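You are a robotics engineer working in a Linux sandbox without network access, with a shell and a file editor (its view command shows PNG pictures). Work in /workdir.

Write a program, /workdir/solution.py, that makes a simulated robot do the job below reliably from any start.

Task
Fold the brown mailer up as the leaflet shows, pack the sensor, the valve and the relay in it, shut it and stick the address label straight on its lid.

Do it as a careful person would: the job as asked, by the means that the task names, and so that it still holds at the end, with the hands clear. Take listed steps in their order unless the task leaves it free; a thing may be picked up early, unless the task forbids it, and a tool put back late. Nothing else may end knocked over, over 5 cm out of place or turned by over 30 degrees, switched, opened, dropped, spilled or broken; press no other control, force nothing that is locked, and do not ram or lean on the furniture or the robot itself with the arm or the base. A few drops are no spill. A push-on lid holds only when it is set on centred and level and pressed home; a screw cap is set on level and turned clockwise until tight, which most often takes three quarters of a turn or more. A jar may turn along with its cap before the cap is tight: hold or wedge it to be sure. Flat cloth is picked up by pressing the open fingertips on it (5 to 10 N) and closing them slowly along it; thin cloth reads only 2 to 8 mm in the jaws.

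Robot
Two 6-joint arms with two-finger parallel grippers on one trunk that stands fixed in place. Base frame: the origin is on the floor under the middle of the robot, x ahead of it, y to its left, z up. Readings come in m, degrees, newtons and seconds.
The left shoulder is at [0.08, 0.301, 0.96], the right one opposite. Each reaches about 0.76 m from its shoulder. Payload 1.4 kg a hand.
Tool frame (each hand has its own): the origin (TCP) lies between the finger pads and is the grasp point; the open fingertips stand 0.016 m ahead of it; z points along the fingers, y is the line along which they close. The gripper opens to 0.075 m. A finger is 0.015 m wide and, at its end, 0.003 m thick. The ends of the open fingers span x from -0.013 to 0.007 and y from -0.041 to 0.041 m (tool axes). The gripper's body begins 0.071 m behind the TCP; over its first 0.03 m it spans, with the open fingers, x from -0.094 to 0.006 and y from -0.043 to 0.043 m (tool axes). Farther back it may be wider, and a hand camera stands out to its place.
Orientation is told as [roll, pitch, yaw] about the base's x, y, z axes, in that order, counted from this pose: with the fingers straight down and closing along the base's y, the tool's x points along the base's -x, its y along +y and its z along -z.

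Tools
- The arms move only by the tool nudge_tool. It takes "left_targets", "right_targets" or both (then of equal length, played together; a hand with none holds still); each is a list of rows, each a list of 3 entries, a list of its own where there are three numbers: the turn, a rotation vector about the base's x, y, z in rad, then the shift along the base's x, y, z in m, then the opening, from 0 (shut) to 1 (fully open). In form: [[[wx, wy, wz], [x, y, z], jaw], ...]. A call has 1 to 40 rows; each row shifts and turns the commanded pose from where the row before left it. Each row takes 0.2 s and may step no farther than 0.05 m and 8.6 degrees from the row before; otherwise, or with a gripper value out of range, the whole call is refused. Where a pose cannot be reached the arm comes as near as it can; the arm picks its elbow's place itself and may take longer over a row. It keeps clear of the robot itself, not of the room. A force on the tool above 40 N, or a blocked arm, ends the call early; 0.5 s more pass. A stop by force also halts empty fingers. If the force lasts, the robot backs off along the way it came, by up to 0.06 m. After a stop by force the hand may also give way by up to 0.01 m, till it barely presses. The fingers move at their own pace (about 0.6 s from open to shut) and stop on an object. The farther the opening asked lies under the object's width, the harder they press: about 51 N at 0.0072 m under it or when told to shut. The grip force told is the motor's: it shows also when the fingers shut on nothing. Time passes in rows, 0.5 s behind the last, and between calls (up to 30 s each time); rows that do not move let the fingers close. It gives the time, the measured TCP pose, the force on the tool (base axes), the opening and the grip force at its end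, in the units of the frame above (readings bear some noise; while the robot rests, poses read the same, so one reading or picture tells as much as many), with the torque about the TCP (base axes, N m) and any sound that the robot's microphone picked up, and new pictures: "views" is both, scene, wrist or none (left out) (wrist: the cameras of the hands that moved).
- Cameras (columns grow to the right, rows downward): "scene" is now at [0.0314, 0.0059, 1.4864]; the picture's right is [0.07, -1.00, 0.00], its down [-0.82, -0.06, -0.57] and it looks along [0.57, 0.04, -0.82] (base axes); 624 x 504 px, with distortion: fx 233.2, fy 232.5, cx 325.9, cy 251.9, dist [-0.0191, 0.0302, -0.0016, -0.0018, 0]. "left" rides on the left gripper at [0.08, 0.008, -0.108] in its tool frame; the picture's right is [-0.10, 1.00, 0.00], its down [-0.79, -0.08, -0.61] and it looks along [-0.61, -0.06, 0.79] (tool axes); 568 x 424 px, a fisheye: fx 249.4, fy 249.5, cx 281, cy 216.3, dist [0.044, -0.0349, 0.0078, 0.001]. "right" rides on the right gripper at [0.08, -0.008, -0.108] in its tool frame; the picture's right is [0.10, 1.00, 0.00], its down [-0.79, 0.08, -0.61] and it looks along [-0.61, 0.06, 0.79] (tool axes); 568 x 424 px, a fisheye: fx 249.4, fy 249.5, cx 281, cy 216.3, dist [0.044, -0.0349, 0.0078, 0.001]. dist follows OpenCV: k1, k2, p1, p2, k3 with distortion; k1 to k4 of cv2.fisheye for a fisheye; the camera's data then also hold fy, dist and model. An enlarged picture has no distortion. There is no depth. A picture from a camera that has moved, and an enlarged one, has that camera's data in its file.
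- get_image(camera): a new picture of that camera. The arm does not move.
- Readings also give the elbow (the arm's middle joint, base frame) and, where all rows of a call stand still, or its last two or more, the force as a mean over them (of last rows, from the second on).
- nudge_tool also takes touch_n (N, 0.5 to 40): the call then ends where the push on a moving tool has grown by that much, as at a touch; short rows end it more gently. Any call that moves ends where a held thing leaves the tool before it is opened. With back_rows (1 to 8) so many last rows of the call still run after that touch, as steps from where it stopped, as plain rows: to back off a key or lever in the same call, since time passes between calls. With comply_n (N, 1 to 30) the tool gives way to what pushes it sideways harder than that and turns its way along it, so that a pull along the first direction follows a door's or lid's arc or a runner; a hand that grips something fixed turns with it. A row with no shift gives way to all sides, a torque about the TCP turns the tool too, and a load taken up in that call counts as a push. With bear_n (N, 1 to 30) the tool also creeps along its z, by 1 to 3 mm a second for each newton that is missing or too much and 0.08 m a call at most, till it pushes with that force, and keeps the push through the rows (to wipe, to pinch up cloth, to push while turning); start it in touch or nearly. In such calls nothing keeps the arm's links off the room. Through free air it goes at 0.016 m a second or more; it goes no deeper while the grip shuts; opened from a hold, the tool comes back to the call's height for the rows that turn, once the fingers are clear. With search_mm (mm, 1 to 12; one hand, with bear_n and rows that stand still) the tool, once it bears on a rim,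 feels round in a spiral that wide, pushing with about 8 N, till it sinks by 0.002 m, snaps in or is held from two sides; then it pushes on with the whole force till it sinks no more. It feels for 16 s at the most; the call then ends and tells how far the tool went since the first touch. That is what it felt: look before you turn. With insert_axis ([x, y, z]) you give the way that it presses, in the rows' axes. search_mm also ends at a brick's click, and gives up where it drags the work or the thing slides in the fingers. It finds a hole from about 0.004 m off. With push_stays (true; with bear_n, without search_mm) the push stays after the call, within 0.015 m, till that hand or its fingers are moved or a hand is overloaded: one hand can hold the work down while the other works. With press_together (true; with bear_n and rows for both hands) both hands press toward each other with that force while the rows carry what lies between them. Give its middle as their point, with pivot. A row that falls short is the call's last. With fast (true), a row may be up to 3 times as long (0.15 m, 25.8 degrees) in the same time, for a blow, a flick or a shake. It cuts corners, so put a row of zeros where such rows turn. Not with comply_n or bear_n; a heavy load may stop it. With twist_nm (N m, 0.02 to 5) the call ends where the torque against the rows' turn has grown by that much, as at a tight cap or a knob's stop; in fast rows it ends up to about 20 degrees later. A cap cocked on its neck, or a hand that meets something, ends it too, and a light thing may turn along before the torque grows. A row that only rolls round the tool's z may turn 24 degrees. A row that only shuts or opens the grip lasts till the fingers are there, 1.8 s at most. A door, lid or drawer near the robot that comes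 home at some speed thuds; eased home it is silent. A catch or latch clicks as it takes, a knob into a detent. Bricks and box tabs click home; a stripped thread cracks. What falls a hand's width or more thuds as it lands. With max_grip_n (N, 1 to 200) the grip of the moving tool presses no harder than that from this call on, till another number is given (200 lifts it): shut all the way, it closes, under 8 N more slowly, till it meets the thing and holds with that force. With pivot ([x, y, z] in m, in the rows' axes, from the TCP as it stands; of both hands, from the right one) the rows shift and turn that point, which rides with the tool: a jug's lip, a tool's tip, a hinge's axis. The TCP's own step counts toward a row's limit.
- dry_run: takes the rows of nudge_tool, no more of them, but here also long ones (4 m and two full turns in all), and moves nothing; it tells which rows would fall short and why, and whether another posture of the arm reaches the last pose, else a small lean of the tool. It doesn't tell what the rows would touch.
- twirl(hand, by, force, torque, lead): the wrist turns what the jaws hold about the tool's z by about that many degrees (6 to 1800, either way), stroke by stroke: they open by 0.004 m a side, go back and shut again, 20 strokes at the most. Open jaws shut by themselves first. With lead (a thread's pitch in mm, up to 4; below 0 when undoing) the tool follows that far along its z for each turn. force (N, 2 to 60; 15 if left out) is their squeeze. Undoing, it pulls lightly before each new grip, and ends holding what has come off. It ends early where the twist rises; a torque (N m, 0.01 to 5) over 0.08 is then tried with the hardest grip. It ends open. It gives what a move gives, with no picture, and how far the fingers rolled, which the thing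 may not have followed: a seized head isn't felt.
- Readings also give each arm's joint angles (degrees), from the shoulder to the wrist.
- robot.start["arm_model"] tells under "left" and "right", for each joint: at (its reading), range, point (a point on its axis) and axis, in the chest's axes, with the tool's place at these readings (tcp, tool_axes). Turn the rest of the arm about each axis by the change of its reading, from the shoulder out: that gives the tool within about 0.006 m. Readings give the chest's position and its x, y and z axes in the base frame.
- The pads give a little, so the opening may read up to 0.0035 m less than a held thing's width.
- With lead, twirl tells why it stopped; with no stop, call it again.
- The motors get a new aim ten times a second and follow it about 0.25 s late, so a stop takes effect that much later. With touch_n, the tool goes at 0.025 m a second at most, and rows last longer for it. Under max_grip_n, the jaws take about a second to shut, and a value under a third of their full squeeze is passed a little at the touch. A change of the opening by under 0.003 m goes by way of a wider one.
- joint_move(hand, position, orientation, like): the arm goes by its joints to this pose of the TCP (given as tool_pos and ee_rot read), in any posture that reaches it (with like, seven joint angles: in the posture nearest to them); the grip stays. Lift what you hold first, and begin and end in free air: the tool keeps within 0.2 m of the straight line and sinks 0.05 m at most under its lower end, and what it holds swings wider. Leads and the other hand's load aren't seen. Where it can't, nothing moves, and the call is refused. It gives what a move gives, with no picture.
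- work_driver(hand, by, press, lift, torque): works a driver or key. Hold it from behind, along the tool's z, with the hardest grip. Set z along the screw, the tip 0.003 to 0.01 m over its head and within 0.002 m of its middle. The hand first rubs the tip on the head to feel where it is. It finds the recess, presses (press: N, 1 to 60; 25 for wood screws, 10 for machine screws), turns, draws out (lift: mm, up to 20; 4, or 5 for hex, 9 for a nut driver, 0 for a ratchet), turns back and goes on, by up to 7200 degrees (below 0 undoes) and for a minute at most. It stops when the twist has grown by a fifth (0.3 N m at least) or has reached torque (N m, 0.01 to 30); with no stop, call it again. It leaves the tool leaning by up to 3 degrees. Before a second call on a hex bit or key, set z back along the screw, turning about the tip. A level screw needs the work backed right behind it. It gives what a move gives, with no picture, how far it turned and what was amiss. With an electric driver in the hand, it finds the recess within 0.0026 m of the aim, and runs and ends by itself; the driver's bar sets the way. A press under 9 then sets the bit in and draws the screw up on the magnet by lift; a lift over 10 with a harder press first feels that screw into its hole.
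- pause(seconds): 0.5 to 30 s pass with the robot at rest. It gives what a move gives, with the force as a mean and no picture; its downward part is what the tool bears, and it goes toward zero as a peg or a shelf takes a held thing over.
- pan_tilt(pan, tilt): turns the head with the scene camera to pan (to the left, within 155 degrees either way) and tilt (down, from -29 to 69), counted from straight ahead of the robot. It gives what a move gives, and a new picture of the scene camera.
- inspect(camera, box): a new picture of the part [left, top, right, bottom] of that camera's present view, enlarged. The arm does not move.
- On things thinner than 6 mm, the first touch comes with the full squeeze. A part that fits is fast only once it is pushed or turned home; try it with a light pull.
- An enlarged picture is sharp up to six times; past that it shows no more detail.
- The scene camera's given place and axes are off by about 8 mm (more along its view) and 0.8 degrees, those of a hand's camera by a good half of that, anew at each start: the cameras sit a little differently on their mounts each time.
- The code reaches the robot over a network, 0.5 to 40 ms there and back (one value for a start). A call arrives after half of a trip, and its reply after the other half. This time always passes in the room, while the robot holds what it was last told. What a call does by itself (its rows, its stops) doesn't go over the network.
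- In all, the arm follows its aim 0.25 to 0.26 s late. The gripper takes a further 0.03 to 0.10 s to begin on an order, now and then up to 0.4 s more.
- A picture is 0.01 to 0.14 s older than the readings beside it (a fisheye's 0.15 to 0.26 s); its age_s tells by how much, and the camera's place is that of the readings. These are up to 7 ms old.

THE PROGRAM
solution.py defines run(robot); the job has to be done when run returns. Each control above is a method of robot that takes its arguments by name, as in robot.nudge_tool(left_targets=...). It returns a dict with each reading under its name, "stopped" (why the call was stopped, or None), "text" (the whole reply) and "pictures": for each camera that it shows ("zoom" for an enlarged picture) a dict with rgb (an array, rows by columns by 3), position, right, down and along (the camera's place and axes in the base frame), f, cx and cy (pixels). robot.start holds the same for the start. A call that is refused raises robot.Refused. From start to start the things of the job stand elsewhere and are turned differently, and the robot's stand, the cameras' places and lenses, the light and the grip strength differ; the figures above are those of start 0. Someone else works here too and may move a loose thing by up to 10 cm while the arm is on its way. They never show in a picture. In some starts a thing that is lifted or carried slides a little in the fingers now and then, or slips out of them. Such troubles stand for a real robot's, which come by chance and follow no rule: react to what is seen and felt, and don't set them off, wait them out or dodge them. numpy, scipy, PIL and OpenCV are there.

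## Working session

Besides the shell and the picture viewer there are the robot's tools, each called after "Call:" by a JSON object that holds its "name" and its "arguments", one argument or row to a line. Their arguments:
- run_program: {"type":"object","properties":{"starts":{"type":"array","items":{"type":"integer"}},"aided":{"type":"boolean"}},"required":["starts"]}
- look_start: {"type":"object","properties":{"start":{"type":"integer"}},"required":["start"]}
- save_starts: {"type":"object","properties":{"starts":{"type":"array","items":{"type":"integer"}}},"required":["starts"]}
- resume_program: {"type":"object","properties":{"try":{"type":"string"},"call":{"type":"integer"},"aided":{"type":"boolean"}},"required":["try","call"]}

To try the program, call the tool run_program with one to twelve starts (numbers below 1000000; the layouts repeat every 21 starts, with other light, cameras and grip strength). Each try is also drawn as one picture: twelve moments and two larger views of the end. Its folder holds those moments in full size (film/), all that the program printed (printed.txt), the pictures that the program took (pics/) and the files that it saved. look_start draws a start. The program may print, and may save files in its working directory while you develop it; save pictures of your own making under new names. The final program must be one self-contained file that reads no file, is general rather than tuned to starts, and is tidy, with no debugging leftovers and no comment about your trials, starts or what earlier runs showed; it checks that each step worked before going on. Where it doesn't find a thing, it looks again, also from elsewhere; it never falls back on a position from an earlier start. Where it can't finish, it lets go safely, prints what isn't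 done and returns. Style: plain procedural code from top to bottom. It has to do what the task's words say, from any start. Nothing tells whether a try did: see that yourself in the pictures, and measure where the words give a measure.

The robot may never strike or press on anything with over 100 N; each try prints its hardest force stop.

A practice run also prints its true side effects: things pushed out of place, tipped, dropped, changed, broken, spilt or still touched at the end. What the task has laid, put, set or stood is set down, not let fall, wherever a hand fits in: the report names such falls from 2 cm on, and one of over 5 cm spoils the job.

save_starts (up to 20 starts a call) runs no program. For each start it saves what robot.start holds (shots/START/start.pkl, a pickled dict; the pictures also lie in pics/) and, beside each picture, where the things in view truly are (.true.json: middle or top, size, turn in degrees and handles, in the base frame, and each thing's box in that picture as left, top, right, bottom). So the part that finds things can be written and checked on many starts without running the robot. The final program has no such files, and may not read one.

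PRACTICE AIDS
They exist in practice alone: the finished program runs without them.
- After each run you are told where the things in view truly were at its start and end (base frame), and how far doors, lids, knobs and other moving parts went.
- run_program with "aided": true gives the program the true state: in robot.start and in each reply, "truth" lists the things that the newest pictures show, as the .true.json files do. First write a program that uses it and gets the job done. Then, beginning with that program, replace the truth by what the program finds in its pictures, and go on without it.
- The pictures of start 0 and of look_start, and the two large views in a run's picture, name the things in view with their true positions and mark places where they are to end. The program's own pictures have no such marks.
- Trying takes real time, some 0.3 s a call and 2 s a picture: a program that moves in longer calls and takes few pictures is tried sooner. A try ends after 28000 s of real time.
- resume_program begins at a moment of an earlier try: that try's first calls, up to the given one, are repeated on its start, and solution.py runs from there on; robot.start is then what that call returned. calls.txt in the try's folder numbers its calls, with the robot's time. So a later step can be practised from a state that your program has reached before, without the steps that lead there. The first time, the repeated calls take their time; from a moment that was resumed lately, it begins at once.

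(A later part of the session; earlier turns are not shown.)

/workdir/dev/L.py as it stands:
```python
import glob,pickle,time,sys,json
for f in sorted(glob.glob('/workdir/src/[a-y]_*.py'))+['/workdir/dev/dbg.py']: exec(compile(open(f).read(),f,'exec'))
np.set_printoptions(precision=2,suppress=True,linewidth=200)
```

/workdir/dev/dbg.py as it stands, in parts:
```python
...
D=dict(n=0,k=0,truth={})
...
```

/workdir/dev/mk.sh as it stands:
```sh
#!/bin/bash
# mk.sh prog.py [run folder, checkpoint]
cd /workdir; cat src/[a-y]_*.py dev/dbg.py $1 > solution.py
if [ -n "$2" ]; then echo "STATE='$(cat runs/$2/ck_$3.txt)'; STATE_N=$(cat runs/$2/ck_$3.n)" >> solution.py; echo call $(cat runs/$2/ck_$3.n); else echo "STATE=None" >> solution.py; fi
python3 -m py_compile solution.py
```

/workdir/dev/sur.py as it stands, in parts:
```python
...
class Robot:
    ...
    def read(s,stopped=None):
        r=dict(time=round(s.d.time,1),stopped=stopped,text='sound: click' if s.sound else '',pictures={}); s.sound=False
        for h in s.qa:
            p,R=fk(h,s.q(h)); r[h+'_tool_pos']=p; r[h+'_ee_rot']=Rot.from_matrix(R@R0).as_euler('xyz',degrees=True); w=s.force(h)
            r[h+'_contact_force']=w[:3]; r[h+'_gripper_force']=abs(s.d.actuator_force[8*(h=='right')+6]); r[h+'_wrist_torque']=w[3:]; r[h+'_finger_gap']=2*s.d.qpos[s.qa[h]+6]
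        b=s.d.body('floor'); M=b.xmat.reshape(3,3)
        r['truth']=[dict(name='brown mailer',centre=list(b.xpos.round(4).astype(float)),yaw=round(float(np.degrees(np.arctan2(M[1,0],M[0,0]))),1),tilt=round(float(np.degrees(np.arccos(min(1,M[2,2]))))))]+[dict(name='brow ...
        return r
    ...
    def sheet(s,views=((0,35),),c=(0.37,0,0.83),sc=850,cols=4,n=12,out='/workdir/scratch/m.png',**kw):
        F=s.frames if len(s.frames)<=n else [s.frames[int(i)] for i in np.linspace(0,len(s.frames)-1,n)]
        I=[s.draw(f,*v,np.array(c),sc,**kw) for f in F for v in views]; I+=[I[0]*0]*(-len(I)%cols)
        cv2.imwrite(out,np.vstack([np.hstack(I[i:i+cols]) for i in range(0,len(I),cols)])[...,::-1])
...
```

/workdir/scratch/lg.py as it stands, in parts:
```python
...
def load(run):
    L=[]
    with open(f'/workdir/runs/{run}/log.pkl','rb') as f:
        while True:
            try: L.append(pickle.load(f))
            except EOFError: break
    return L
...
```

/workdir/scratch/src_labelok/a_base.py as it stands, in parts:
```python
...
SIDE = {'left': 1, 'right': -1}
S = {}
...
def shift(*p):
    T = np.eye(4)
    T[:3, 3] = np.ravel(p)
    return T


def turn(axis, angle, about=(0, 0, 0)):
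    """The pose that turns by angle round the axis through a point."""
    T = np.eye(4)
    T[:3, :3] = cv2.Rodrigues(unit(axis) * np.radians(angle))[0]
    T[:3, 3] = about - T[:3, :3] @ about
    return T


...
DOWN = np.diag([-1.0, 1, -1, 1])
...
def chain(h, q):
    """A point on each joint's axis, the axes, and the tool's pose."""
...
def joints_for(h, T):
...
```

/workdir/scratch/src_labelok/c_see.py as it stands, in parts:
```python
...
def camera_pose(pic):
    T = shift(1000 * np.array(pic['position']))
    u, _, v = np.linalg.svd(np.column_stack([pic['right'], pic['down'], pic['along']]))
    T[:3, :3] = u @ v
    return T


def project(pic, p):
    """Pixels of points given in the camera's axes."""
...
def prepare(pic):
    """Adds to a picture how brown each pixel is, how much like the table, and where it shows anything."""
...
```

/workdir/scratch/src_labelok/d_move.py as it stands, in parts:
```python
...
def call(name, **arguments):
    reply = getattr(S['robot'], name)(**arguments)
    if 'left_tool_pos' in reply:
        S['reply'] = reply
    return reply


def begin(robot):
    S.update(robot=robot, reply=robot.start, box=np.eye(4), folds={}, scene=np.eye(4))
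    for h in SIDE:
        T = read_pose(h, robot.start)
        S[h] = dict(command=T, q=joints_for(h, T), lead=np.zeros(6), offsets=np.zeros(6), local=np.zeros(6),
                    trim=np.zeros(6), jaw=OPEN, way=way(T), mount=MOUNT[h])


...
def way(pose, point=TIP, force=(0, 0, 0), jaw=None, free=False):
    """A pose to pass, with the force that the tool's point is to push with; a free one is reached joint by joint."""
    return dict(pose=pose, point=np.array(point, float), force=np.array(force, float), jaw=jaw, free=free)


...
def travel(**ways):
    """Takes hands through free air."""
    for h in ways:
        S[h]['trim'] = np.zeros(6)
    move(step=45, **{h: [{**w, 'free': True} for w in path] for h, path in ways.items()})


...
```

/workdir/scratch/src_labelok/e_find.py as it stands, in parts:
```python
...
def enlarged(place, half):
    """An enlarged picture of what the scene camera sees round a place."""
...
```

View /workdir/scratch/m.png

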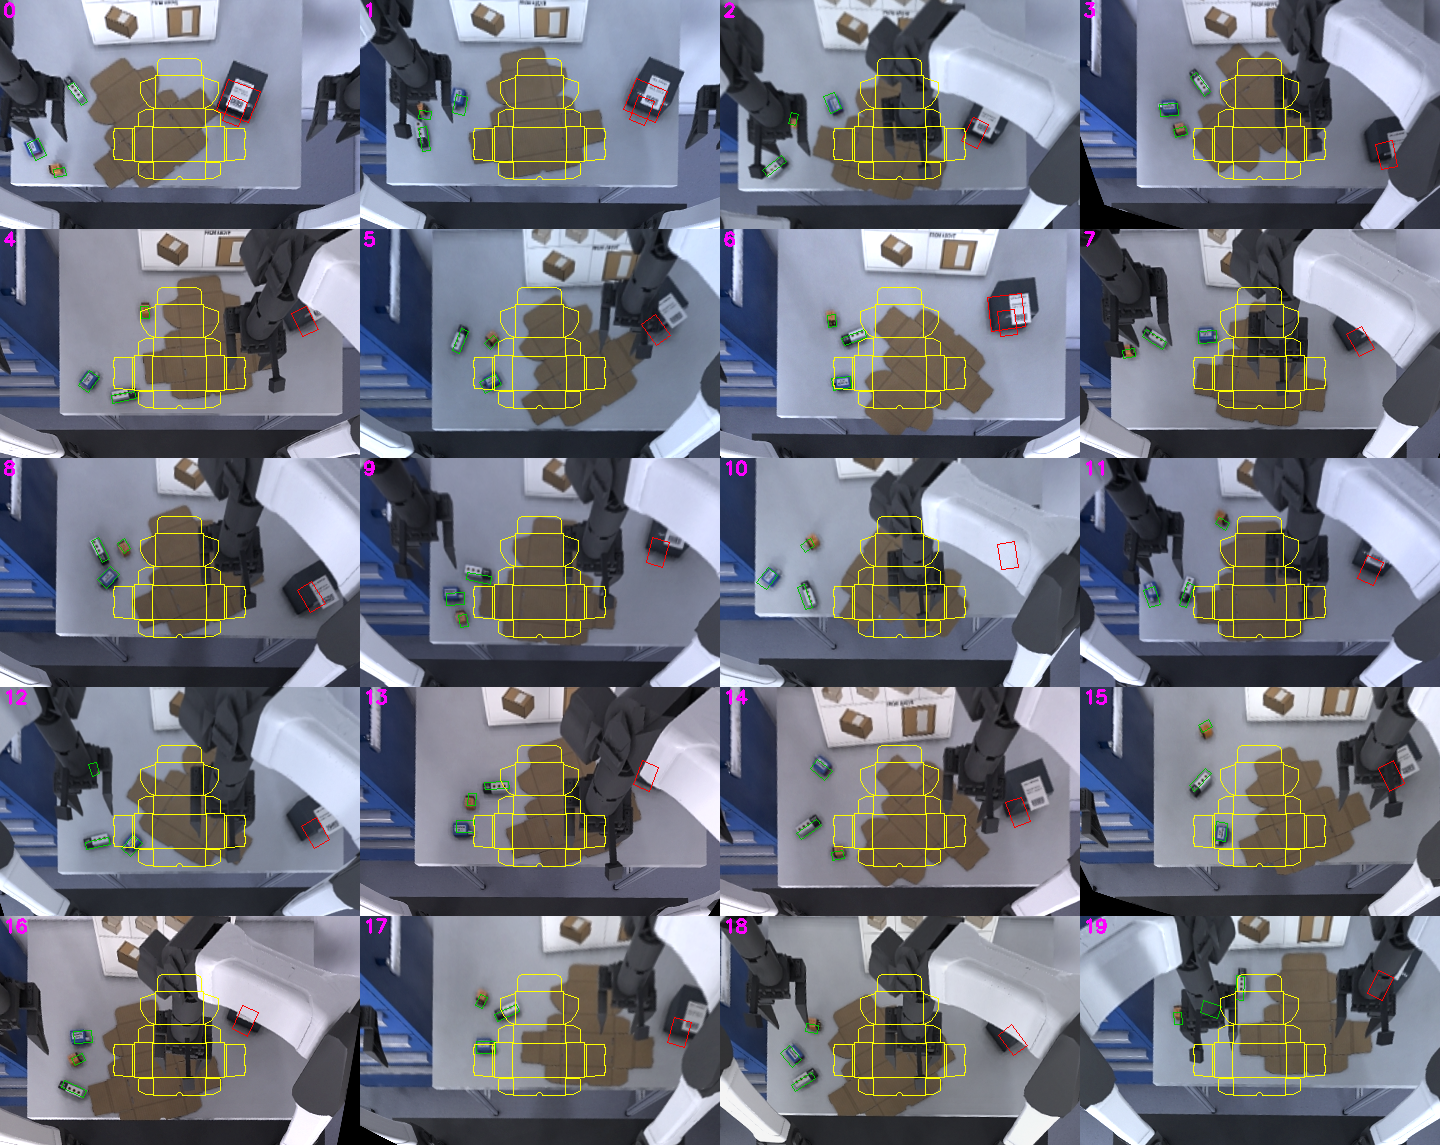

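```bash
cd /workdir; python3 - <<'E'
exec(open('/workdir/dev/L.py').read())
I=[]
for n in (5,15,17,19,10,2):
    st=pickle.load(open(f'/workdir/shots/{n}/start.pkl','rb')); im=st['pictures']['scene']['rgb']; I.append(np.clip(im*(225/np.percentile(im,93)),0,255).astype('u1'))
sheet(I,3,520)
for n in range(20):
    st=pickle.load(open(f'/workdir/shots/{n}/start.pkl','rb')); print(n,np.round(np.array(st['left_tool_pos'])*1000),np.round(np.array(st['right_tool_pos'])*1000),st['right_ee_rot'])
E
```

```text
0 [304. 321. 954.] [ 310. -368.  953.] [-0.2, 1.1, -0.5]
1 [352. 259. 954.] [ 293. -411.  952.] [0.0, 0.9, -0.5]
2 [276. 283. 953.] [270. -19. 956.] [0.7, 0.2, 0.7]
3 [252. 477. 976.] [ 317. -101.  955.] [0.0, -0.3, 0.6]
4 [ 267.  455. 1003.] [ 290. -166.  979.] [0.5, 0.2, 0.3]
5 [342. 498. 955.] [ 344. -191.  955.] [0.7, -0.2, 0.6]
6 [269. 453. 988.] [ 316. -532.  958.] [-0.6, -0.5, -0.4]
7 [ 335.  254. 1002.] [268. -30. 979.] [0.6, 0.5, 0.6]
8 [322. 525. 956.] [ 314. -109.  992.] [0.6, 0.1, 0.6]
9 [371. 251. 955.] [ 313. -109.  955.] [0.7, 0.1, 0.6]
10 [219. 510. 985.] [272. -21. 956.] [0.4, -0.3, 0.7]
11 [352. 236. 954.] [ 260.  -74. 1011.] [0.8, 0.2, 0.6]
12 [338. 204. 955.] [ 255.  -94. 1007.] [0.5, 0.2, 0.6]
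13 [331. 516. 956.] [ 248. -113. 1021.] [0.5, 0.3, 0.4]
14 [259. 469. 953.] [ 299. -147.  979.] [0.6, 0.2, 0.4]
15 [278. 437. 953.] [ 354. -240.  979.] [0.4, -0.2, 0.3]
16 [298. 354. 990.] [270.  -6. 956.] [0.6, 0.1, 0.7]
17 [282. 433. 951.] [ 366. -200.  955.] [0.6, 0.0, 0.3]
18 [372. 282. 954.] [271. -26. 954.] [-0.1, -0.4, 0.8]
19 [313. 111. 955.] [ 350. -231.  954.] [0.6, -0.1, 0.3]
```

View /workdir/scratch/m.png

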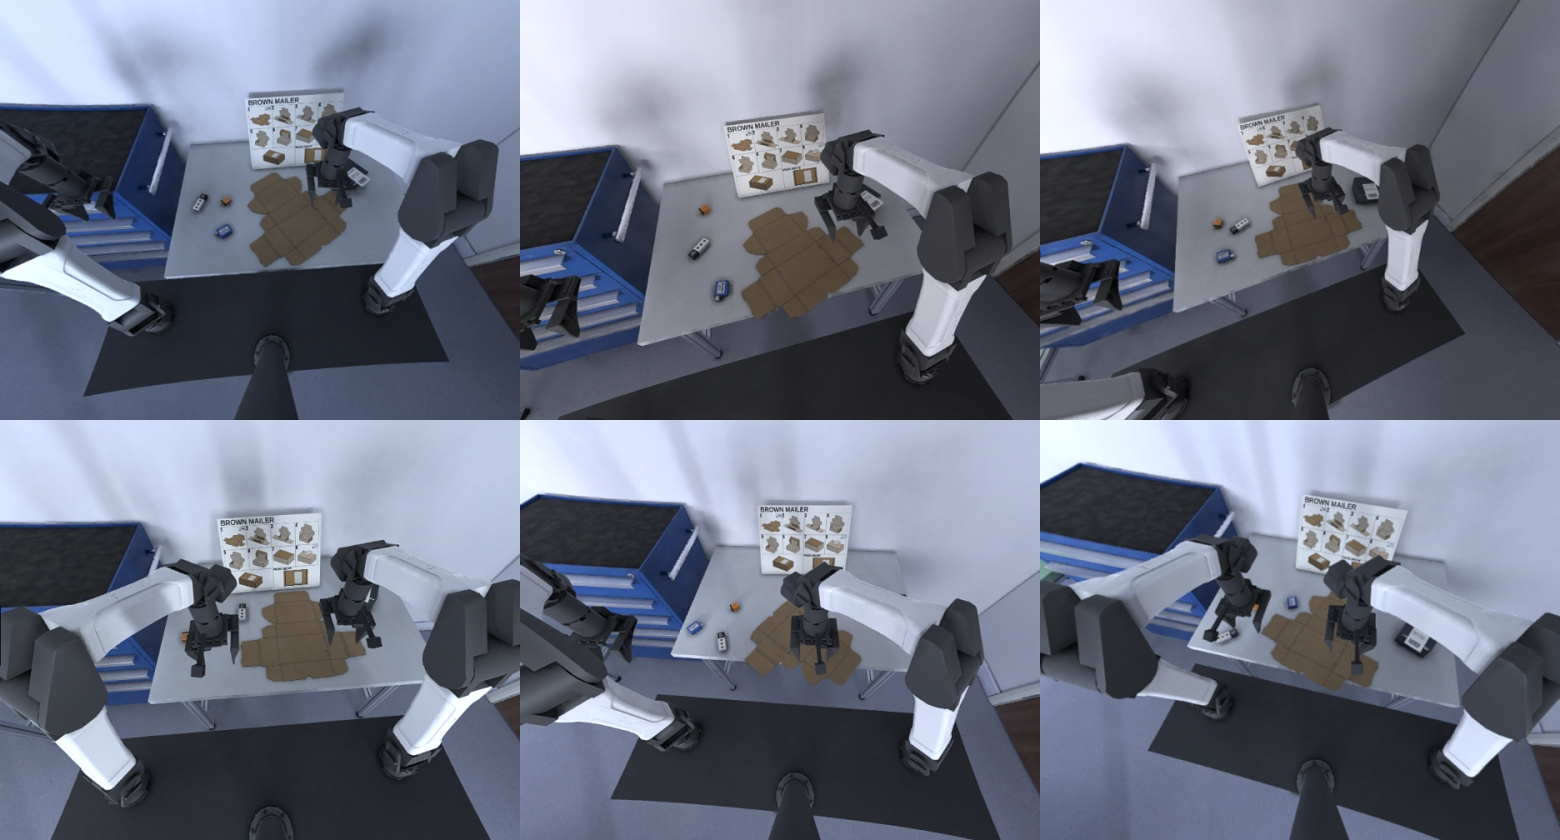

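```bash
cd /workdir; python3 - <<'E'
exec(open('/workdir/dev/L.py').read())
def ray(n,u,v):
    p=pickle.load(open(f'/workdir/shots/{n}/start.pkl','rb'))['pictures']['scene']; C=camera_pose(p)
    f=least_squares(lambda a: project(p,np.array([a[0],a[1],1000.]))-np.array([u,v])*1.2,[0,0]).x
    return C[:3,3],C[:3,:3]@[*f,1000]
def on(n,u,v,ax,val): o,d=ray(n,u,v); return (o+d*(val-o[ax])/d[ax]).round()
for n,fl,bl,tb,tf in ((5,(164,278),(190,143),(151,105),(113,203)),(19,(147,703-420),(168,590-420),(137,522-420),None),(10,(672-520,660-420),(712-520,546-420),(686-520,505-420),(641-520,568-420))):
    a,b=on(n,*fl,2,740),on(n,*bl,2,740); print(n,'table',a,b)
    for dx in (0,-30):
        c=on(n,*tb,0,b[0]+dx); print('  cart back',c, tf and on(n,*tf,2,c[2]))
E
```

```text
5 table [196. 373. 740.] [903. 375. 740.]
  cart back [903. 468. 955.] [389. 467. 955.]
  cart back [873. 452. 973.] [376. 451. 973.]
19 table [309. 373. 740.] [826. 392. 740.]
  cart back [ 826.  380. 1059.] None
  cart back [ 796.  366. 1075.] None
10 table [329. 488. 740.] [1030.  523.  740.]
  cart back [1030.  575.  959.] [590. 593. 959.]
  cart back [1000.  558.  975.] [573. 575. 975.]
```

```bash
cd /workdir; cat > dev/e30.py <<'E'
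def run(robot):
    begin(robot)
    travel(**{h:[way(shift(200,470*s,1010)@turn(Z,30*s)@DOWN)] for h,s in SIDE.items()})
    r=call('pan_tilt',pan=0,tilt=58); S['view']=prepare(dict(r['pictures']['scene']))
    T=dict(D['truth'])
    enlarged([480,0,740],620); enlarged([480,290,740],340); enlarged([500,-330,800],300)
    for k in ('sensor','valve','relay','address label'):
        if k in T: enlarged(np.array(T[k]['centre'])*1000,130)
    call('pan_tilt',pan=0,tilt=-29)
E
dev/mk.sh dev/e30.py; python3 - <<'E'
exec(open('/workdir/dev/L.py').read())
for h,s in SIDE.items(): T=shift(200,470*s,1010)@turn(Z,30*s)@DOWN; print(joints_for(h,T),chain(h,joints_for(h,T))[0])
E
```

```text
[-47.15  -1.95  99.69  82.26  90.   -17.15] [[  60.    300.    960.  ]
 [  73.6   314.66  960.  ]
 [  67.51  308.09 1223.85]
 [ 238.11  492.   1250.3 ]
 [ 238.11  492.   1176.3 ]
 [ 238.11  492.   1176.3 ]]
[-47.15  -1.95  99.69  82.26  90.   -17.15] [[  60.   -300.    960.  ]
 [  73.6  -314.66  960.  ]
 [  67.51 -308.09 1223.85]
 [ 238.11 -492.   1250.3 ]
 [ 238.11 -492.   1176.3 ]
 [ 238.11 -492.   1176.3 ]]
```

Call:
{"name": "run_program", "arguments": {
  "starts": [0,1,2,3,4,5,6,7,8,9,10,11],
  "aided": true
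}}

```text
start 0: the program ran to its end; ended at 5 s after 10 calls; force stops 0; side effects: none; picture: runs/057_start0/film.png
truly, at the start (base frame, m): brown mailer middle [0.409, 0.076, 0.741], turned -54.0 degrees; sensor middle [0.376, 0.499, 0.748], turned 24.0 degrees; brown mailer inside top [0.413, 0.078, 0.743], turned -54.0 degrees; valve middle [0.571, 0.357, 0.749], turned 37.0 degrees; relay middle [0.295, 0.419, 0.75], turned 100.0 degrees; address label middle [0.511, -0.193, 0.815], turned -111.0 degrees; brown mailer left inner wall middle [0.293, 0.235, 0.741], turned to 0.0 degrees (shut 90.0, open 0.0); brown mailer left wall top middle [0.314, 0.207, 0.741], turned to 0.0 degrees (shut 90.0, open 0.0); brown mailer left back ear middle [0.413, 0.223, 0.741], turned to 0.0 degrees (shut 90.0, open 0.0); brown mailer left outer wall middle [0.335, 0.178, 0.741], turned to -0.0 degrees (shut 90.0, open 0.0); brown mailer left lid wing middle [0.493, 0.269, 0.741], turned to 0.0 degrees (shut 90.0, open 0.0); brown mailer left front ear middle [0.268, 0.116, 0.741], turned to -0.0 degrees (shut 90.0, open 0.0); label feeder middle [0.546, -0.206, 0.777], turned -111.0 degrees; brown mailer back wall middle [0.483, 0.13, 0.741], turned to -0.0 degrees (shut 90.0, open 0.0); brown mailer lid middle [0.556, 0.183, 0.741], turned to -0.0 degrees (shut 90.0, open 0.0); brown mailer front wall middle [0.336, 0.022, 0.741], turned to 0.0 degrees (shut 90.0, open 0.0)
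truly, at the end (base frame, m): brown mailer middle [0.409, 0.076, 0.741], turned -54.0 degrees; sensor middle [0.376, 0.499, 0.748], turned 24.0 degrees; brown mailer inside top [0.413, 0.078, 0.743], turned -54.0 degrees; valve middle [0.571, 0.357, 0.749], turned 37.0 degrees; relay middle [0.295, 0.419, 0.75], turned 100.0 degrees; address label middle [0.511, -0.193, 0.815], turned -111.0 degrees; brown mailer left inner wall middle [0.293, 0.235, 0.741], turned to 0.0 degrees (shut 90.0, open 0.0); brown mailer left wall top middle [0.314, 0.207, 0.741], turned to 0.0 degrees (shut 90.0, open 0.0); brown mailer left outer wall middle [0.335, 0.178, 0.741], turned to -0.0 degrees (shut 90.0, open 0.0); brown mailer left back ear middle [0.413, 0.223, 0.741], turned to 0.0 degrees (shut 90.0, open 0.0); brown mailer left lid wing middle [0.493, 0.269, 0.741], turned to 0.0 degrees (shut 90.0, open 0.0); brown mailer left front ear middle [0.268, 0.116, 0.741], turned to -0.0 degrees (shut 90.0, open 0.0)
truly, parts that move: brown mailer left inner wall turns from 90 (shut) to 0 (open) degrees: 0 at the start, 0 to 0 on the way, 0 at the end; brown mailer left wall top turns from 90 (shut) to 0 (open) degrees: 0 at the start, 0 to 0 on the way, 0 at the end; brown mailer left back ear turns from 90 (shut) to 0 (open) degrees: 0 at the start, 0 to 0 on the way, 0 at the end; brown mailer left outer wall turns from 90 (shut) to 0 (open) degrees: -0 at the start, -0 to -0 on the way, -0 at the end; brown mailer left lid wing turns from 90 (shut) to 0 (open) degrees: 0 at the start, 0 to 0 on the way, 0 at the end; brown mailer left front ear turns from 90 (shut) to 0 (open) degrees: -0 at the start, -0 to -0 on the way, -0 at the end; brown mailer back wall turns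 from 90 (shut) to 0 (open) degrees: -0 at the start, -0 to -0 on the way, -0 at the end; brown mailer lid turns from 90 (shut) to 0 (open) degrees: -0 at the start, -0 to -0 on the way, -0 at the end

start 1: the program ran to its end; ended at 6 s after 10 calls; force stops 0; side effects: none; picture: runs/057_start1/film.png
truly, at the start (base frame, m): brown mailer middle [0.411, 0.009, 0.741], turned -79.0 degrees; sensor middle [0.532, 0.277, 0.748], turned 169.0 degrees; brown mailer inside top [0.415, 0.01, 0.743], turned -79.0 degrees; valve middle [0.412, 0.402, 0.749], turned -170.0 degrees; relay middle [0.496, 0.401, 0.75], turned -95.0 degrees; address label middle [0.513, -0.358, 0.815], turned -112.0 degrees; brown mailer left inner wall middle [0.375, 0.203, 0.741], turned to 0.0 degrees (shut 90.0, open 0.0); brown mailer left wall top middle [0.381, 0.168, 0.741], turned to 0.0 degrees (shut 90.0, open 0.0); brown mailer left outer wall middle [0.388, 0.133, 0.741], turned to -0.0 degrees (shut 90.0, open 0.0); brown mailer left front ear middle [0.301, 0.107, 0.741], turned to -0.0 degrees (shut 90.0, open 0.0); brown mailer left back ear middle [0.478, 0.14, 0.741], turned to 0.0 degrees (shut 90.0, open 0.0); label feeder middle [0.548, -0.372, 0.777], turned -112.0 degrees; brown mailer left lid wing middle [0.57, 0.147, 0.741], turned to 0.0 degrees (shut 90.0, open 0.0); brown mailer front wall middle [0.321, -0.008, 0.741], turned to 0.0 degrees (shut 90.0, open 0.0); brown mailer right inner wall middle [0.447, -0.185, 0.741], turned to 0.0 degrees (shut 90.0, open 0.0); brown mailer back wall middle [0.501, 0.026, 0.741], turned to -0.0 degrees (shut 90.0, open 0.0)
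truly, at the end (base frame, m): brown mailer middle [0.411, 0.009, 0.741], turned -79.0 degrees; sensor middle [0.532, 0.277, 0.748], turned 169.0 degrees; brown mailer inside top [0.415, 0.01, 0.743], turned -79.0 degrees; valve middle [0.412, 0.402, 0.749], turned -170.0 degrees; relay middle [0.496, 0.401, 0.75], turned -95.0 degrees; address label middle [0.513, -0.358, 0.815], turned -112.0 degrees; brown mailer left inner wall middle [0.375, 0.203, 0.741], turned to 0.0 degrees (shut 90.0, open 0.0); label feeder middle [0.548, -0.372, 0.777], turned -112.0 degrees
truly, parts that move: brown mailer left inner wall turns from 90 (shut) to 0 (open) degrees: 0 at the start, 0 to 0 on the way, 0 at the end; brown mailer left wall top turns from 90 (shut) to 0 (open) degrees: 0 at the start, 0 to 0 on the way, 0 at the end; brown mailer left outer wall turns from 90 (shut) to 0 (open) degrees: -0 at the start, -0 to -0 on the way, -0 at the end; brown mailer left front ear turns from 90 (shut) to 0 (open) degrees: -0 at the start, -0 to -0 on the way, -0 at the end; brown mailer left back ear turns from 90 (shut) to 0 (open) degrees: 0 at the start, 0 to 0 on the way, 0 at the end; brown mailer left lid wing turns from 90 (shut) to 0 (open) degrees: 0 at the start, 0 to 0 on the way, 0 at the end; brown mailer front wall turns from 90 (shut) to 0 (open) degrees: 0 at the start, 0 to 0 on the way, 0 at the end; brown mailer right inner wall turns from 90 (shut) to 0 (open) degrees: 0 at the start, 0 to 0 on the way, 0 at the end

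start 2: the program ran to its end; ended at 8 s after 10 calls; force stops 0; side effects: none; picture: runs/057_start2/film.png
truly, at the start (base frame, m): brown mailer middle [0.354, 0.08, 0.741], turned -106.0 degrees; sensor middle [0.54, 0.234, 0.748], turned 23.0 degrees; brown mailer inside top [0.358, 0.079, 0.743], turned -106.0 degrees; valve middle [0.318, 0.438, 0.749], turned -50.0 degrees; relay middle [0.483, 0.371, 0.75], turned -16.0 degrees; address label middle [0.435, -0.265, 0.815], turned -116.0 degrees; brown mailer right front ear middle [0.235, -0.007, 0.741], turned to -0.0 degrees (shut 90.0, open 0.0); brown mailer right outer wall middle [0.319, -0.041, 0.741], turned to -0.0 degrees (shut 90.0, open 0.0); brown mailer left front ear middle [0.3, 0.217, 0.741], turned to -0.0 degrees (shut 90.0, open 0.0); brown mailer right wall top middle [0.31, -0.075, 0.741], turned to 0.0 degrees (shut 90.0, open 0.0); brown mailer right inner wall middle [0.3, -0.109, 0.741], turned to 0.0 degrees (shut 90.0, open 0.0); brown mailer front wall middle [0.267, 0.105, 0.741], turned to 0.0 degrees (shut 90.0, open 0.0); brown mailer left wall top middle [0.399, 0.236, 0.741], turned to 0.0 degrees (shut 90.0, open 0.0); brown mailer left inner wall middle [0.409, 0.27, 0.741], turned to 0.0 degrees (shut 90.0, open 0.0); brown mailer left outer wall middle [0.389, 0.201, 0.741], turned to -0.0 degrees (shut 90.0, open 0.0); brown mailer right back ear middle [0.409, -0.056, 0.741], turned to 0.0 degrees (shut 90.0, open 0.0)
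truly, at the end (base frame, m): brown mailer middle [0.354, 0.08, 0.741], turned -106.0 degrees; sensor middle [0.54, 0.234, 0.748], turned 23.0 degrees; brown mailer inside top [0.358, 0.079, 0.743], turned -106.0 degrees; valve middle [0.318, 0.438, 0.749], turned -50.0 degrees; relay middle [0.483, 0.371, 0.75], turned -16.0 degrees; address label middle [0.435, -0.265, 0.815], turned -116.0 degrees; brown mailer left front ear middle [0.3, 0.217, 0.741], turned to -0.0 degrees (shut 90.0, open 0.0); brown mailer left inner wall middle [0.409, 0.27, 0.741], turned to 0.0 degrees (shut 90.0, open 0.0); brown mailer left wall top middle [0.399, 0.236, 0.741], turned to 0.0 degrees (shut 90.0, open 0.0); label feeder middle [0.469, -0.281, 0.777], turned -116.0 degrees; brown mailer left outer wall middle [0.389, 0.201, 0.741], turned to -0.0 degrees (shut 90.0, open 0.0)
truly, parts that move: brown mailer right front ear turns from 90 (shut) to 0 (open) degrees: -0 at the start, -0 to -0 on the way, -0 at the end; brown mailer right outer wall turns from 90 (shut) to 0 (open) degrees: -0 at the start, -0 to -0 on the way, -0 at the end; brown mailer left front ear turns from 90 (shut) to 0 (open) degrees: -0 at the start, -0 to -0 on the way, -0 at the end; brown mailer right wall top turns from 90 (shut) to 0 (open) degrees: 0 at the start, 0 to 0 on the way, 0 at the end; brown mailer right inner wall turns from 90 (shut) to 0 (open) degrees: 0 at the start, 0 to 0 on the way, 0 at the end; brown mailer front wall turns from 90 (shut) to 0 (open) degrees: 0 at the start, 0 to 0 on the way, 0 at the end; brown mailer left wall top turns from 90 (shut) to 0 (open) degrees: 0 at the start, 0 to 0 on the way, 0 at the end; brown mailer left inner wall turns from 90 (shut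) to 0 (open) degrees: 0 at the start, 0 to 0 on the way, 0 at the end

start 3: the program ran to its end; ended at 7 s after 10 calls; force stops 0; side effects: none; picture: runs/057_start3/film.png
truly, at the start (base frame, m): brown mailer middle [0.54, -0.035, 0.742], turned 41.0 degrees; sensor middle [0.515, 0.316, 0.748], turned 94.0 degrees; brown mailer inside top [0.537, -0.032, 0.743], turned 41.0 degrees; valve middle [0.604, 0.206, 0.749], turned 36.0 degrees; relay middle [0.438, 0.277, 0.75], turned 106.0 degrees; address label middle [0.356, -0.446, 0.815], turned -78.0 degrees; brown mailer left inner wall middle [0.39, -0.163, 0.742], turned to 0.0 degrees (shut 90.0, open 0.0); brown mailer left back ear middle [0.393, -0.042, 0.742], turned to -0.0 degrees (shut 90.0, open 0.0); brown mailer left wall top middle [0.417, -0.14, 0.741], turned to 0.0 degrees (shut 90.0, open 0.0); brown mailer left outer wall middle [0.444, -0.117, 0.742], turned to -0.0 degrees (shut 90.0, open 0.0); brown mailer left lid wing middle [0.341, 0.034, 0.742], turned to 0.1 degrees (shut 90.0, open 0.0); brown mailer left front ear middle [0.51, -0.179, 0.742], turned to -0.0 degrees (shut 90.0, open 0.0); brown mailer back wall middle [0.48, 0.034, 0.742], turned to -0.0 degrees (shut 90.0, open 0.0); brown mailer lid middle [0.422, 0.103, 0.742], turned to 0.0 degrees (shut 90.0, open 0.0); brown mailer tuck flap middle [0.366, 0.168, 0.742], turned to 0.0 degrees (shut 90.0, open 0.0); brown mailer front wall middle [0.599, -0.105, 0.742], turned to 0.0 degrees (shut 90.0, open 0.0)
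truly, at the end (base frame, m): brown mailer middle [0.54, -0.035, 0.742], turned 41.0 degrees; brown mailer inside top [0.537, -0.032, 0.743], turned 41.0 degrees; valve middle [0.604, 0.206, 0.749], turned 36.0 degrees; relay middle [0.438, 0.277, 0.75], turned 106.0 degrees; address label middle [0.356, -0.446, 0.815], turned -78.0 degrees; label feeder middle [0.393, -0.438, 0.777], turned -78.0 degrees; brown mailer tuck flap middle [0.366, 0.168, 0.742], turned to 0.0 degrees (shut 90.0, open 0.0); brown mailer left inner wall middle [0.39, -0.163, 0.742], turned to 0.0 degrees (shut 90.0, open 0.0)
truly, parts that move: brown mailer left inner wall turns from 90 (shut) to 0 (open) degrees: 0 at the start, 0 to 0 on the way, 0 at the end; brown mailer left back ear turns from 90 (shut) to 0 (open) degrees: -0 at the start, -0 to -0 on the way, -0 at the end; brown mailer left wall top turns from 90 (shut) to 0 (open) degrees: 0 at the start, 0 to 0 on the way, 0 at the end; brown mailer left outer wall turns from 90 (shut) to 0 (open) degrees: -0 at the start, -0 to -0 on the way, -0 at the end; brown mailer left lid wing turns from 90 (shut) to 0 (open) degrees: 0.1 at the start, 0.1 to 0.1 on the way, 0.1 at the end; brown mailer left front ear turns from 90 (shut) to 0 (open) degrees: -0 at the start, -0 to -0 on the way, -0 at the end; brown mailer back wall turns from 90 (shut) to 0 (open) degrees: -0 at the start, -0 to -0 on the way, -0 at the end; brown mailer lid turns from 90 (shut) to 0 (open) degrees: 0 at the start, 0 to 0 on the way, 0 at the end

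start 4: the program ran to its end; ended at 6 s after 10 calls; force stops 0; side effects: none; picture: runs/057_start4/film.png
truly, at the start (base frame, m): brown mailer middle [0.434, -0.101, 0.741], turned -83.0 degrees; sensor middle [0.366, 0.317, 0.748], turned -36.0 degrees; brown mailer inside top [0.437, -0.1, 0.743], turned -83.0 degrees; valve middle [0.311, 0.195, 0.749], turned -79.0 degrees; relay middle [0.608, 0.121, 0.75], turned 1.0 degrees; address label middle [0.576, -0.438, 0.815], turned -63.0 degrees; brown mailer front wall middle [0.343, -0.112, 0.741], turned to 0.0 degrees (shut 90.0, open 0.0); brown mailer right front ear middle [0.359, -0.227, 0.741], turned to -0.0 degrees (shut 90.0, open 0.0); brown mailer left front ear middle [0.329, 0.003, 0.741], turned to -0.0 degrees (shut 90.0, open 0.0); brown mailer right outer wall middle [0.449, -0.226, 0.741], turned to -0.0 degrees (shut 90.0, open 0.0); brown mailer right wall top middle [0.454, -0.261, 0.741], turned to 0.0 degrees (shut 90.0, open 0.0); brown mailer right inner wall middle [0.458, -0.296, 0.741], turned to 0.0 degrees (shut 90.0, open 0.0); brown mailer left outer wall middle [0.418, 0.024, 0.741], turned to -0.0 degrees (shut 90.0, open 0.0); brown mailer back wall middle [0.524, -0.089, 0.741], turned to -0.0 degrees (shut 90.0, open 0.0); brown mailer left wall top middle [0.413, 0.06, 0.741], turned to 0.0 degrees (shut 90.0, open 0.0); brown mailer right back ear middle [0.538, -0.205, 0.741], turned to 0.0 degrees (shut 90.0, open 0.0)
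truly, at the end (base frame, m): brown mailer middle [0.434, -0.101, 0.741], turned -83.0 degrees; sensor middle [0.366, 0.317, 0.748], turned -36.0 degrees; brown mailer inside top [0.437, -0.1, 0.743], turned -83.0 degrees; valve middle [0.311, 0.195, 0.749], turned -79.0 degrees; relay middle [0.608, 0.121, 0.75], turned 1.0 degrees; address label middle [0.576, -0.438, 0.815], turned -63.0 degrees; brown mailer right front ear middle [0.359, -0.227, 0.741], turned to -0.0 degrees (shut 90.0, open 0.0); brown mailer right inner wall middle [0.458, -0.296, 0.741], turned to 0.0 degrees (shut 90.0, open 0.0); brown mailer right wall top middle [0.454, -0.261, 0.741], turned to 0.0 degrees (shut 90.0, open 0.0)
truly, parts that move: brown mailer front wall turns from 90 (shut) to 0 (open) degrees: 0 at the start, 0 to 0 on the way, 0 at the end; brown mailer right front ear turns from 90 (shut) to 0 (open) degrees: -0 at the start, -0 to -0 on the way, -0 at the end; brown mailer left front ear turns from 90 (shut) to 0 (open) degrees: -0 at the start, -0 to -0 on the way, -0 at the end; brown mailer right outer wall turns from 90 (shut) to 0 (open) degrees: -0 at the start, -0 to -0 on the way, -0 at the end; brown mailer right wall top turns from 90 (shut) to 0 (open) degrees: 0 at the start, 0 to 0 on the way, 0 at the end; brown mailer right inner wall turns from 90 (shut) to 0 (open) degrees: 0 at the start, 0 to 0 on the way, 0 at the end; brown mailer left outer wall turns from 90 (shut) to 0 (open) degrees: -0 at the start, -0 to -0 on the way, -0 at the end; brown mailer back wall turns from 90 (shut) to 0 (open) degrees: -0 at the start, -0 to -0 on the way, -0 at the end

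start 5: the program ran to its end; ended at 6 s after 10 calls; force stops 0; side effects: none; picture: runs/057_start5/film.png
truly, at the start (base frame, m): brown mailer middle [0.375, -0.156, 0.741], turned -58.0 degrees; sensor middle [0.358, 0.171, 0.748], turned 119.0 degrees; brown mailer inside top [0.378, -0.154, 0.743], turned -58.0 degrees; valve middle [0.507, 0.277, 0.749], turned -22.0 degrees; relay middle [0.504, 0.167, 0.75], turned 134.0 degrees; address label middle [0.546, -0.409, 0.815], turned -54.0 degrees; brown mailer front wall middle [0.297, -0.204, 0.741], turned to 0.0 degrees (shut 90.0, open 0.0); brown mailer right front ear middle [0.36, -0.302, 0.741], turned to -0.0 degrees (shut 90.0, open 0.0); brown mailer right outer wall middle [0.441, -0.263, 0.741], turned to -0.0 degrees (shut 90.0, open 0.0); brown mailer left front ear middle [0.237, -0.105, 0.741], turned to -0.0 degrees (shut 90.0, open 0.0); brown mailer back wall middle [0.452, -0.107, 0.741], turned to -0.0 degrees (shut 90.0, open 0.0); brown mailer left outer wall middle [0.308, -0.049, 0.741], turned to -0.0 degrees (shut 90.0, open 0.0); brown mailer right wall top middle [0.46, -0.293, 0.741], turned to 0.0 degrees (shut 90.0, open 0.0); brown mailer right back ear middle [0.513, -0.207, 0.741], turned to 0.0 degrees (shut 90.0, open 0.0); brown mailer left wall top middle [0.289, -0.019, 0.741], turned to 0.0 degrees (shut 90.0, open 0.0); brown mailer right inner wall middle [0.479, -0.323, 0.741], turned to 0.0 degrees (shut 90.0, open 0.0)
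truly, at the end (base frame, m): brown mailer middle [0.375, -0.156, 0.741], turned -58.0 degrees; sensor middle [0.358, 0.171, 0.748], turned 119.0 degrees; brown mailer inside top [0.378, -0.154, 0.743], turned -58.0 degrees; valve middle [0.507, 0.277, 0.749], turned -22.0 degrees; relay middle [0.504, 0.167, 0.75], turned 134.0 degrees; address label middle [0.546, -0.409, 0.815], turned -54.0 degrees; brown mailer right front ear middle [0.36, -0.302, 0.741], turned to -0.0 degrees (shut 90.0, open 0.0); brown mailer front wall middle [0.297, -0.204, 0.741], turned to 0.0 degrees (shut 90.0, open 0.0); brown mailer right wall top middle [0.46, -0.293, 0.741], turned to 0.0 degrees (shut 90.0, open 0.0); brown mailer right inner wall middle [0.479, -0.323, 0.741], turned to 0.0 degrees (shut 90.0, open 0.0); brown mailer right outer wall middle [0.441, -0.263, 0.741], turned to -0.0 degrees (shut 90.0, open 0.0); label feeder middle [0.576, -0.387, 0.777], turned -54.0 degrees; brown mailer left front ear middle [0.237, -0.105, 0.741], turned to -0.0 degrees (shut 90.0, open 0.0)
truly, parts that move: brown mailer front wall turns from 90 (shut) to 0 (open) degrees: 0 at the start, 0 to 0 on the way, 0 at the end; brown mailer right front ear turns from 90 (shut) to 0 (open) degrees: -0 at the start, -0 to -0 on the way, -0 at the end; brown mailer right outer wall turns from 90 (shut) to 0 (open) degrees: -0 at the start, -0 to -0 on the way, -0 at the end; brown mailer left front ear turns from 90 (shut) to 0 (open) degrees: -0 at the start, -0 to -0 on the way, -0 at the end; brown mailer back wall turns from 90 (shut) to 0 (open) degrees: -0 at the start, -0 to -0 on the way, -0 at the end; brown mailer left outer wall turns from 90 (shut) to 0 (open) degrees: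 -0 at the start, -0 to -0 on the way, -0 at the end; brown mailer right wall top turns from 90 (shut) to 0 (open) degrees: 0 at the start, 0 to 0 on the way, 0 at the end; brown mailer right back ear turns from 90 (shut) to 0 (open) degrees: 0 at the start, 0 to 0 on the way, 0 at the end

start 6: the program ran to its end; ended at 6 s after 10 calls; force stops 0; side effects: none; picture: runs/057_start6/film.png
truly, at the start (base frame, m): brown mailer middle [0.448, -0.119, 0.741], turned 51.0 degrees; sensor middle [0.36, 0.202, 0.748], turned 98.0 degrees; brown mailer inside top [0.445, -0.116, 0.743], turned 51.0 degrees; valve middle [0.519, 0.158, 0.749], turned 111.0 degrees; relay middle [0.578, 0.236, 0.75], turned -174.0 degrees; address label middle [0.571, -0.378, 0.815], turned -83.0 degrees; brown mailer left inner wall middle [0.323, -0.271, 0.741], turned to 0.0 degrees (shut 90.0, open 0.0); brown mailer left wall top middle [0.345, -0.244, 0.741], turned to 0.0 degrees (shut 90.0, open 0.0); brown mailer left front ear middle [0.444, -0.266, 0.741], turned to -0.0 degrees (shut 90.0, open 0.0); label feeder middle [0.608, -0.373, 0.777], turned -83.0 degrees; brown mailer left outer wall middle [0.368, -0.216, 0.741], turned to -0.0 degrees (shut 90.0, open 0.0); brown mailer left back ear middle [0.305, -0.152, 0.741], turned to 0.0 degrees (shut 90.0, open 0.0); brown mailer front wall middle [0.519, -0.177, 0.741], turned to 0.0 degrees (shut 90.0, open 0.0)
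truly, at the end (base frame, m): brown mailer middle [0.448, -0.119, 0.741], turned 51.0 degrees; sensor middle [0.36, 0.202, 0.748], turned 98.0 degrees; brown mailer inside top [0.445, -0.116, 0.743], turned 51.0 degrees; valve middle [0.519, 0.158, 0.749], turned 111.0 degrees; relay middle [0.578, 0.236, 0.75], turned -174.0 degrees; address label middle [0.571, -0.378, 0.815], turned -83.0 degrees; brown mailer left inner wall middle [0.323, -0.271, 0.741], turned to 0.0 degrees (shut 90.0, open 0.0); brown mailer left wall top middle [0.345, -0.244, 0.741], turned to 0.0 degrees (shut 90.0, open 0.0); brown mailer left outer wall middle [0.368, -0.216, 0.741], turned to -0.0 degrees (shut 90.0, open 0.0); brown mailer left front ear middle [0.444, -0.266, 0.741], turned to -0.0 degrees (shut 90.0, open 0.0); brown mailer left back ear middle [0.305, -0.152, 0.741], turned to 0.0 degrees (shut 90.0, open 0.0)
truly, parts that move: brown mailer left inner wall turns from 90 (shut) to 0 (open) degrees: 0 at the start, 0 to 0 on the way, 0 at the end; brown mailer left wall top turns from 90 (shut) to 0 (open) degrees: 0 at the start, 0 to 0 on the way, 0 at the end; brown mailer left front ear turns from 90 (shut) to 0 (open) degrees: -0 at the start, -0 to -0 on the way, -0 at the end; brown mailer left outer wall turns from 90 (shut) to 0 (open) degrees: -0 at the start, -0 to -0 on the way, -0 at the end; brown mailer left back ear turns from 90 (shut) to 0 (open) degrees: 0 at the start, 0 to 0 on the way, 0 at the end; brown mailer front wall turns from 90 (shut) to 0 (open) degrees: 0 at the start, 0 to 0 on the way, 0 at the end

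start 7: the program ran to its end; ended at 7 s after 10 calls; force stops 0; side effects: none; picture: runs/057_start7/film.png
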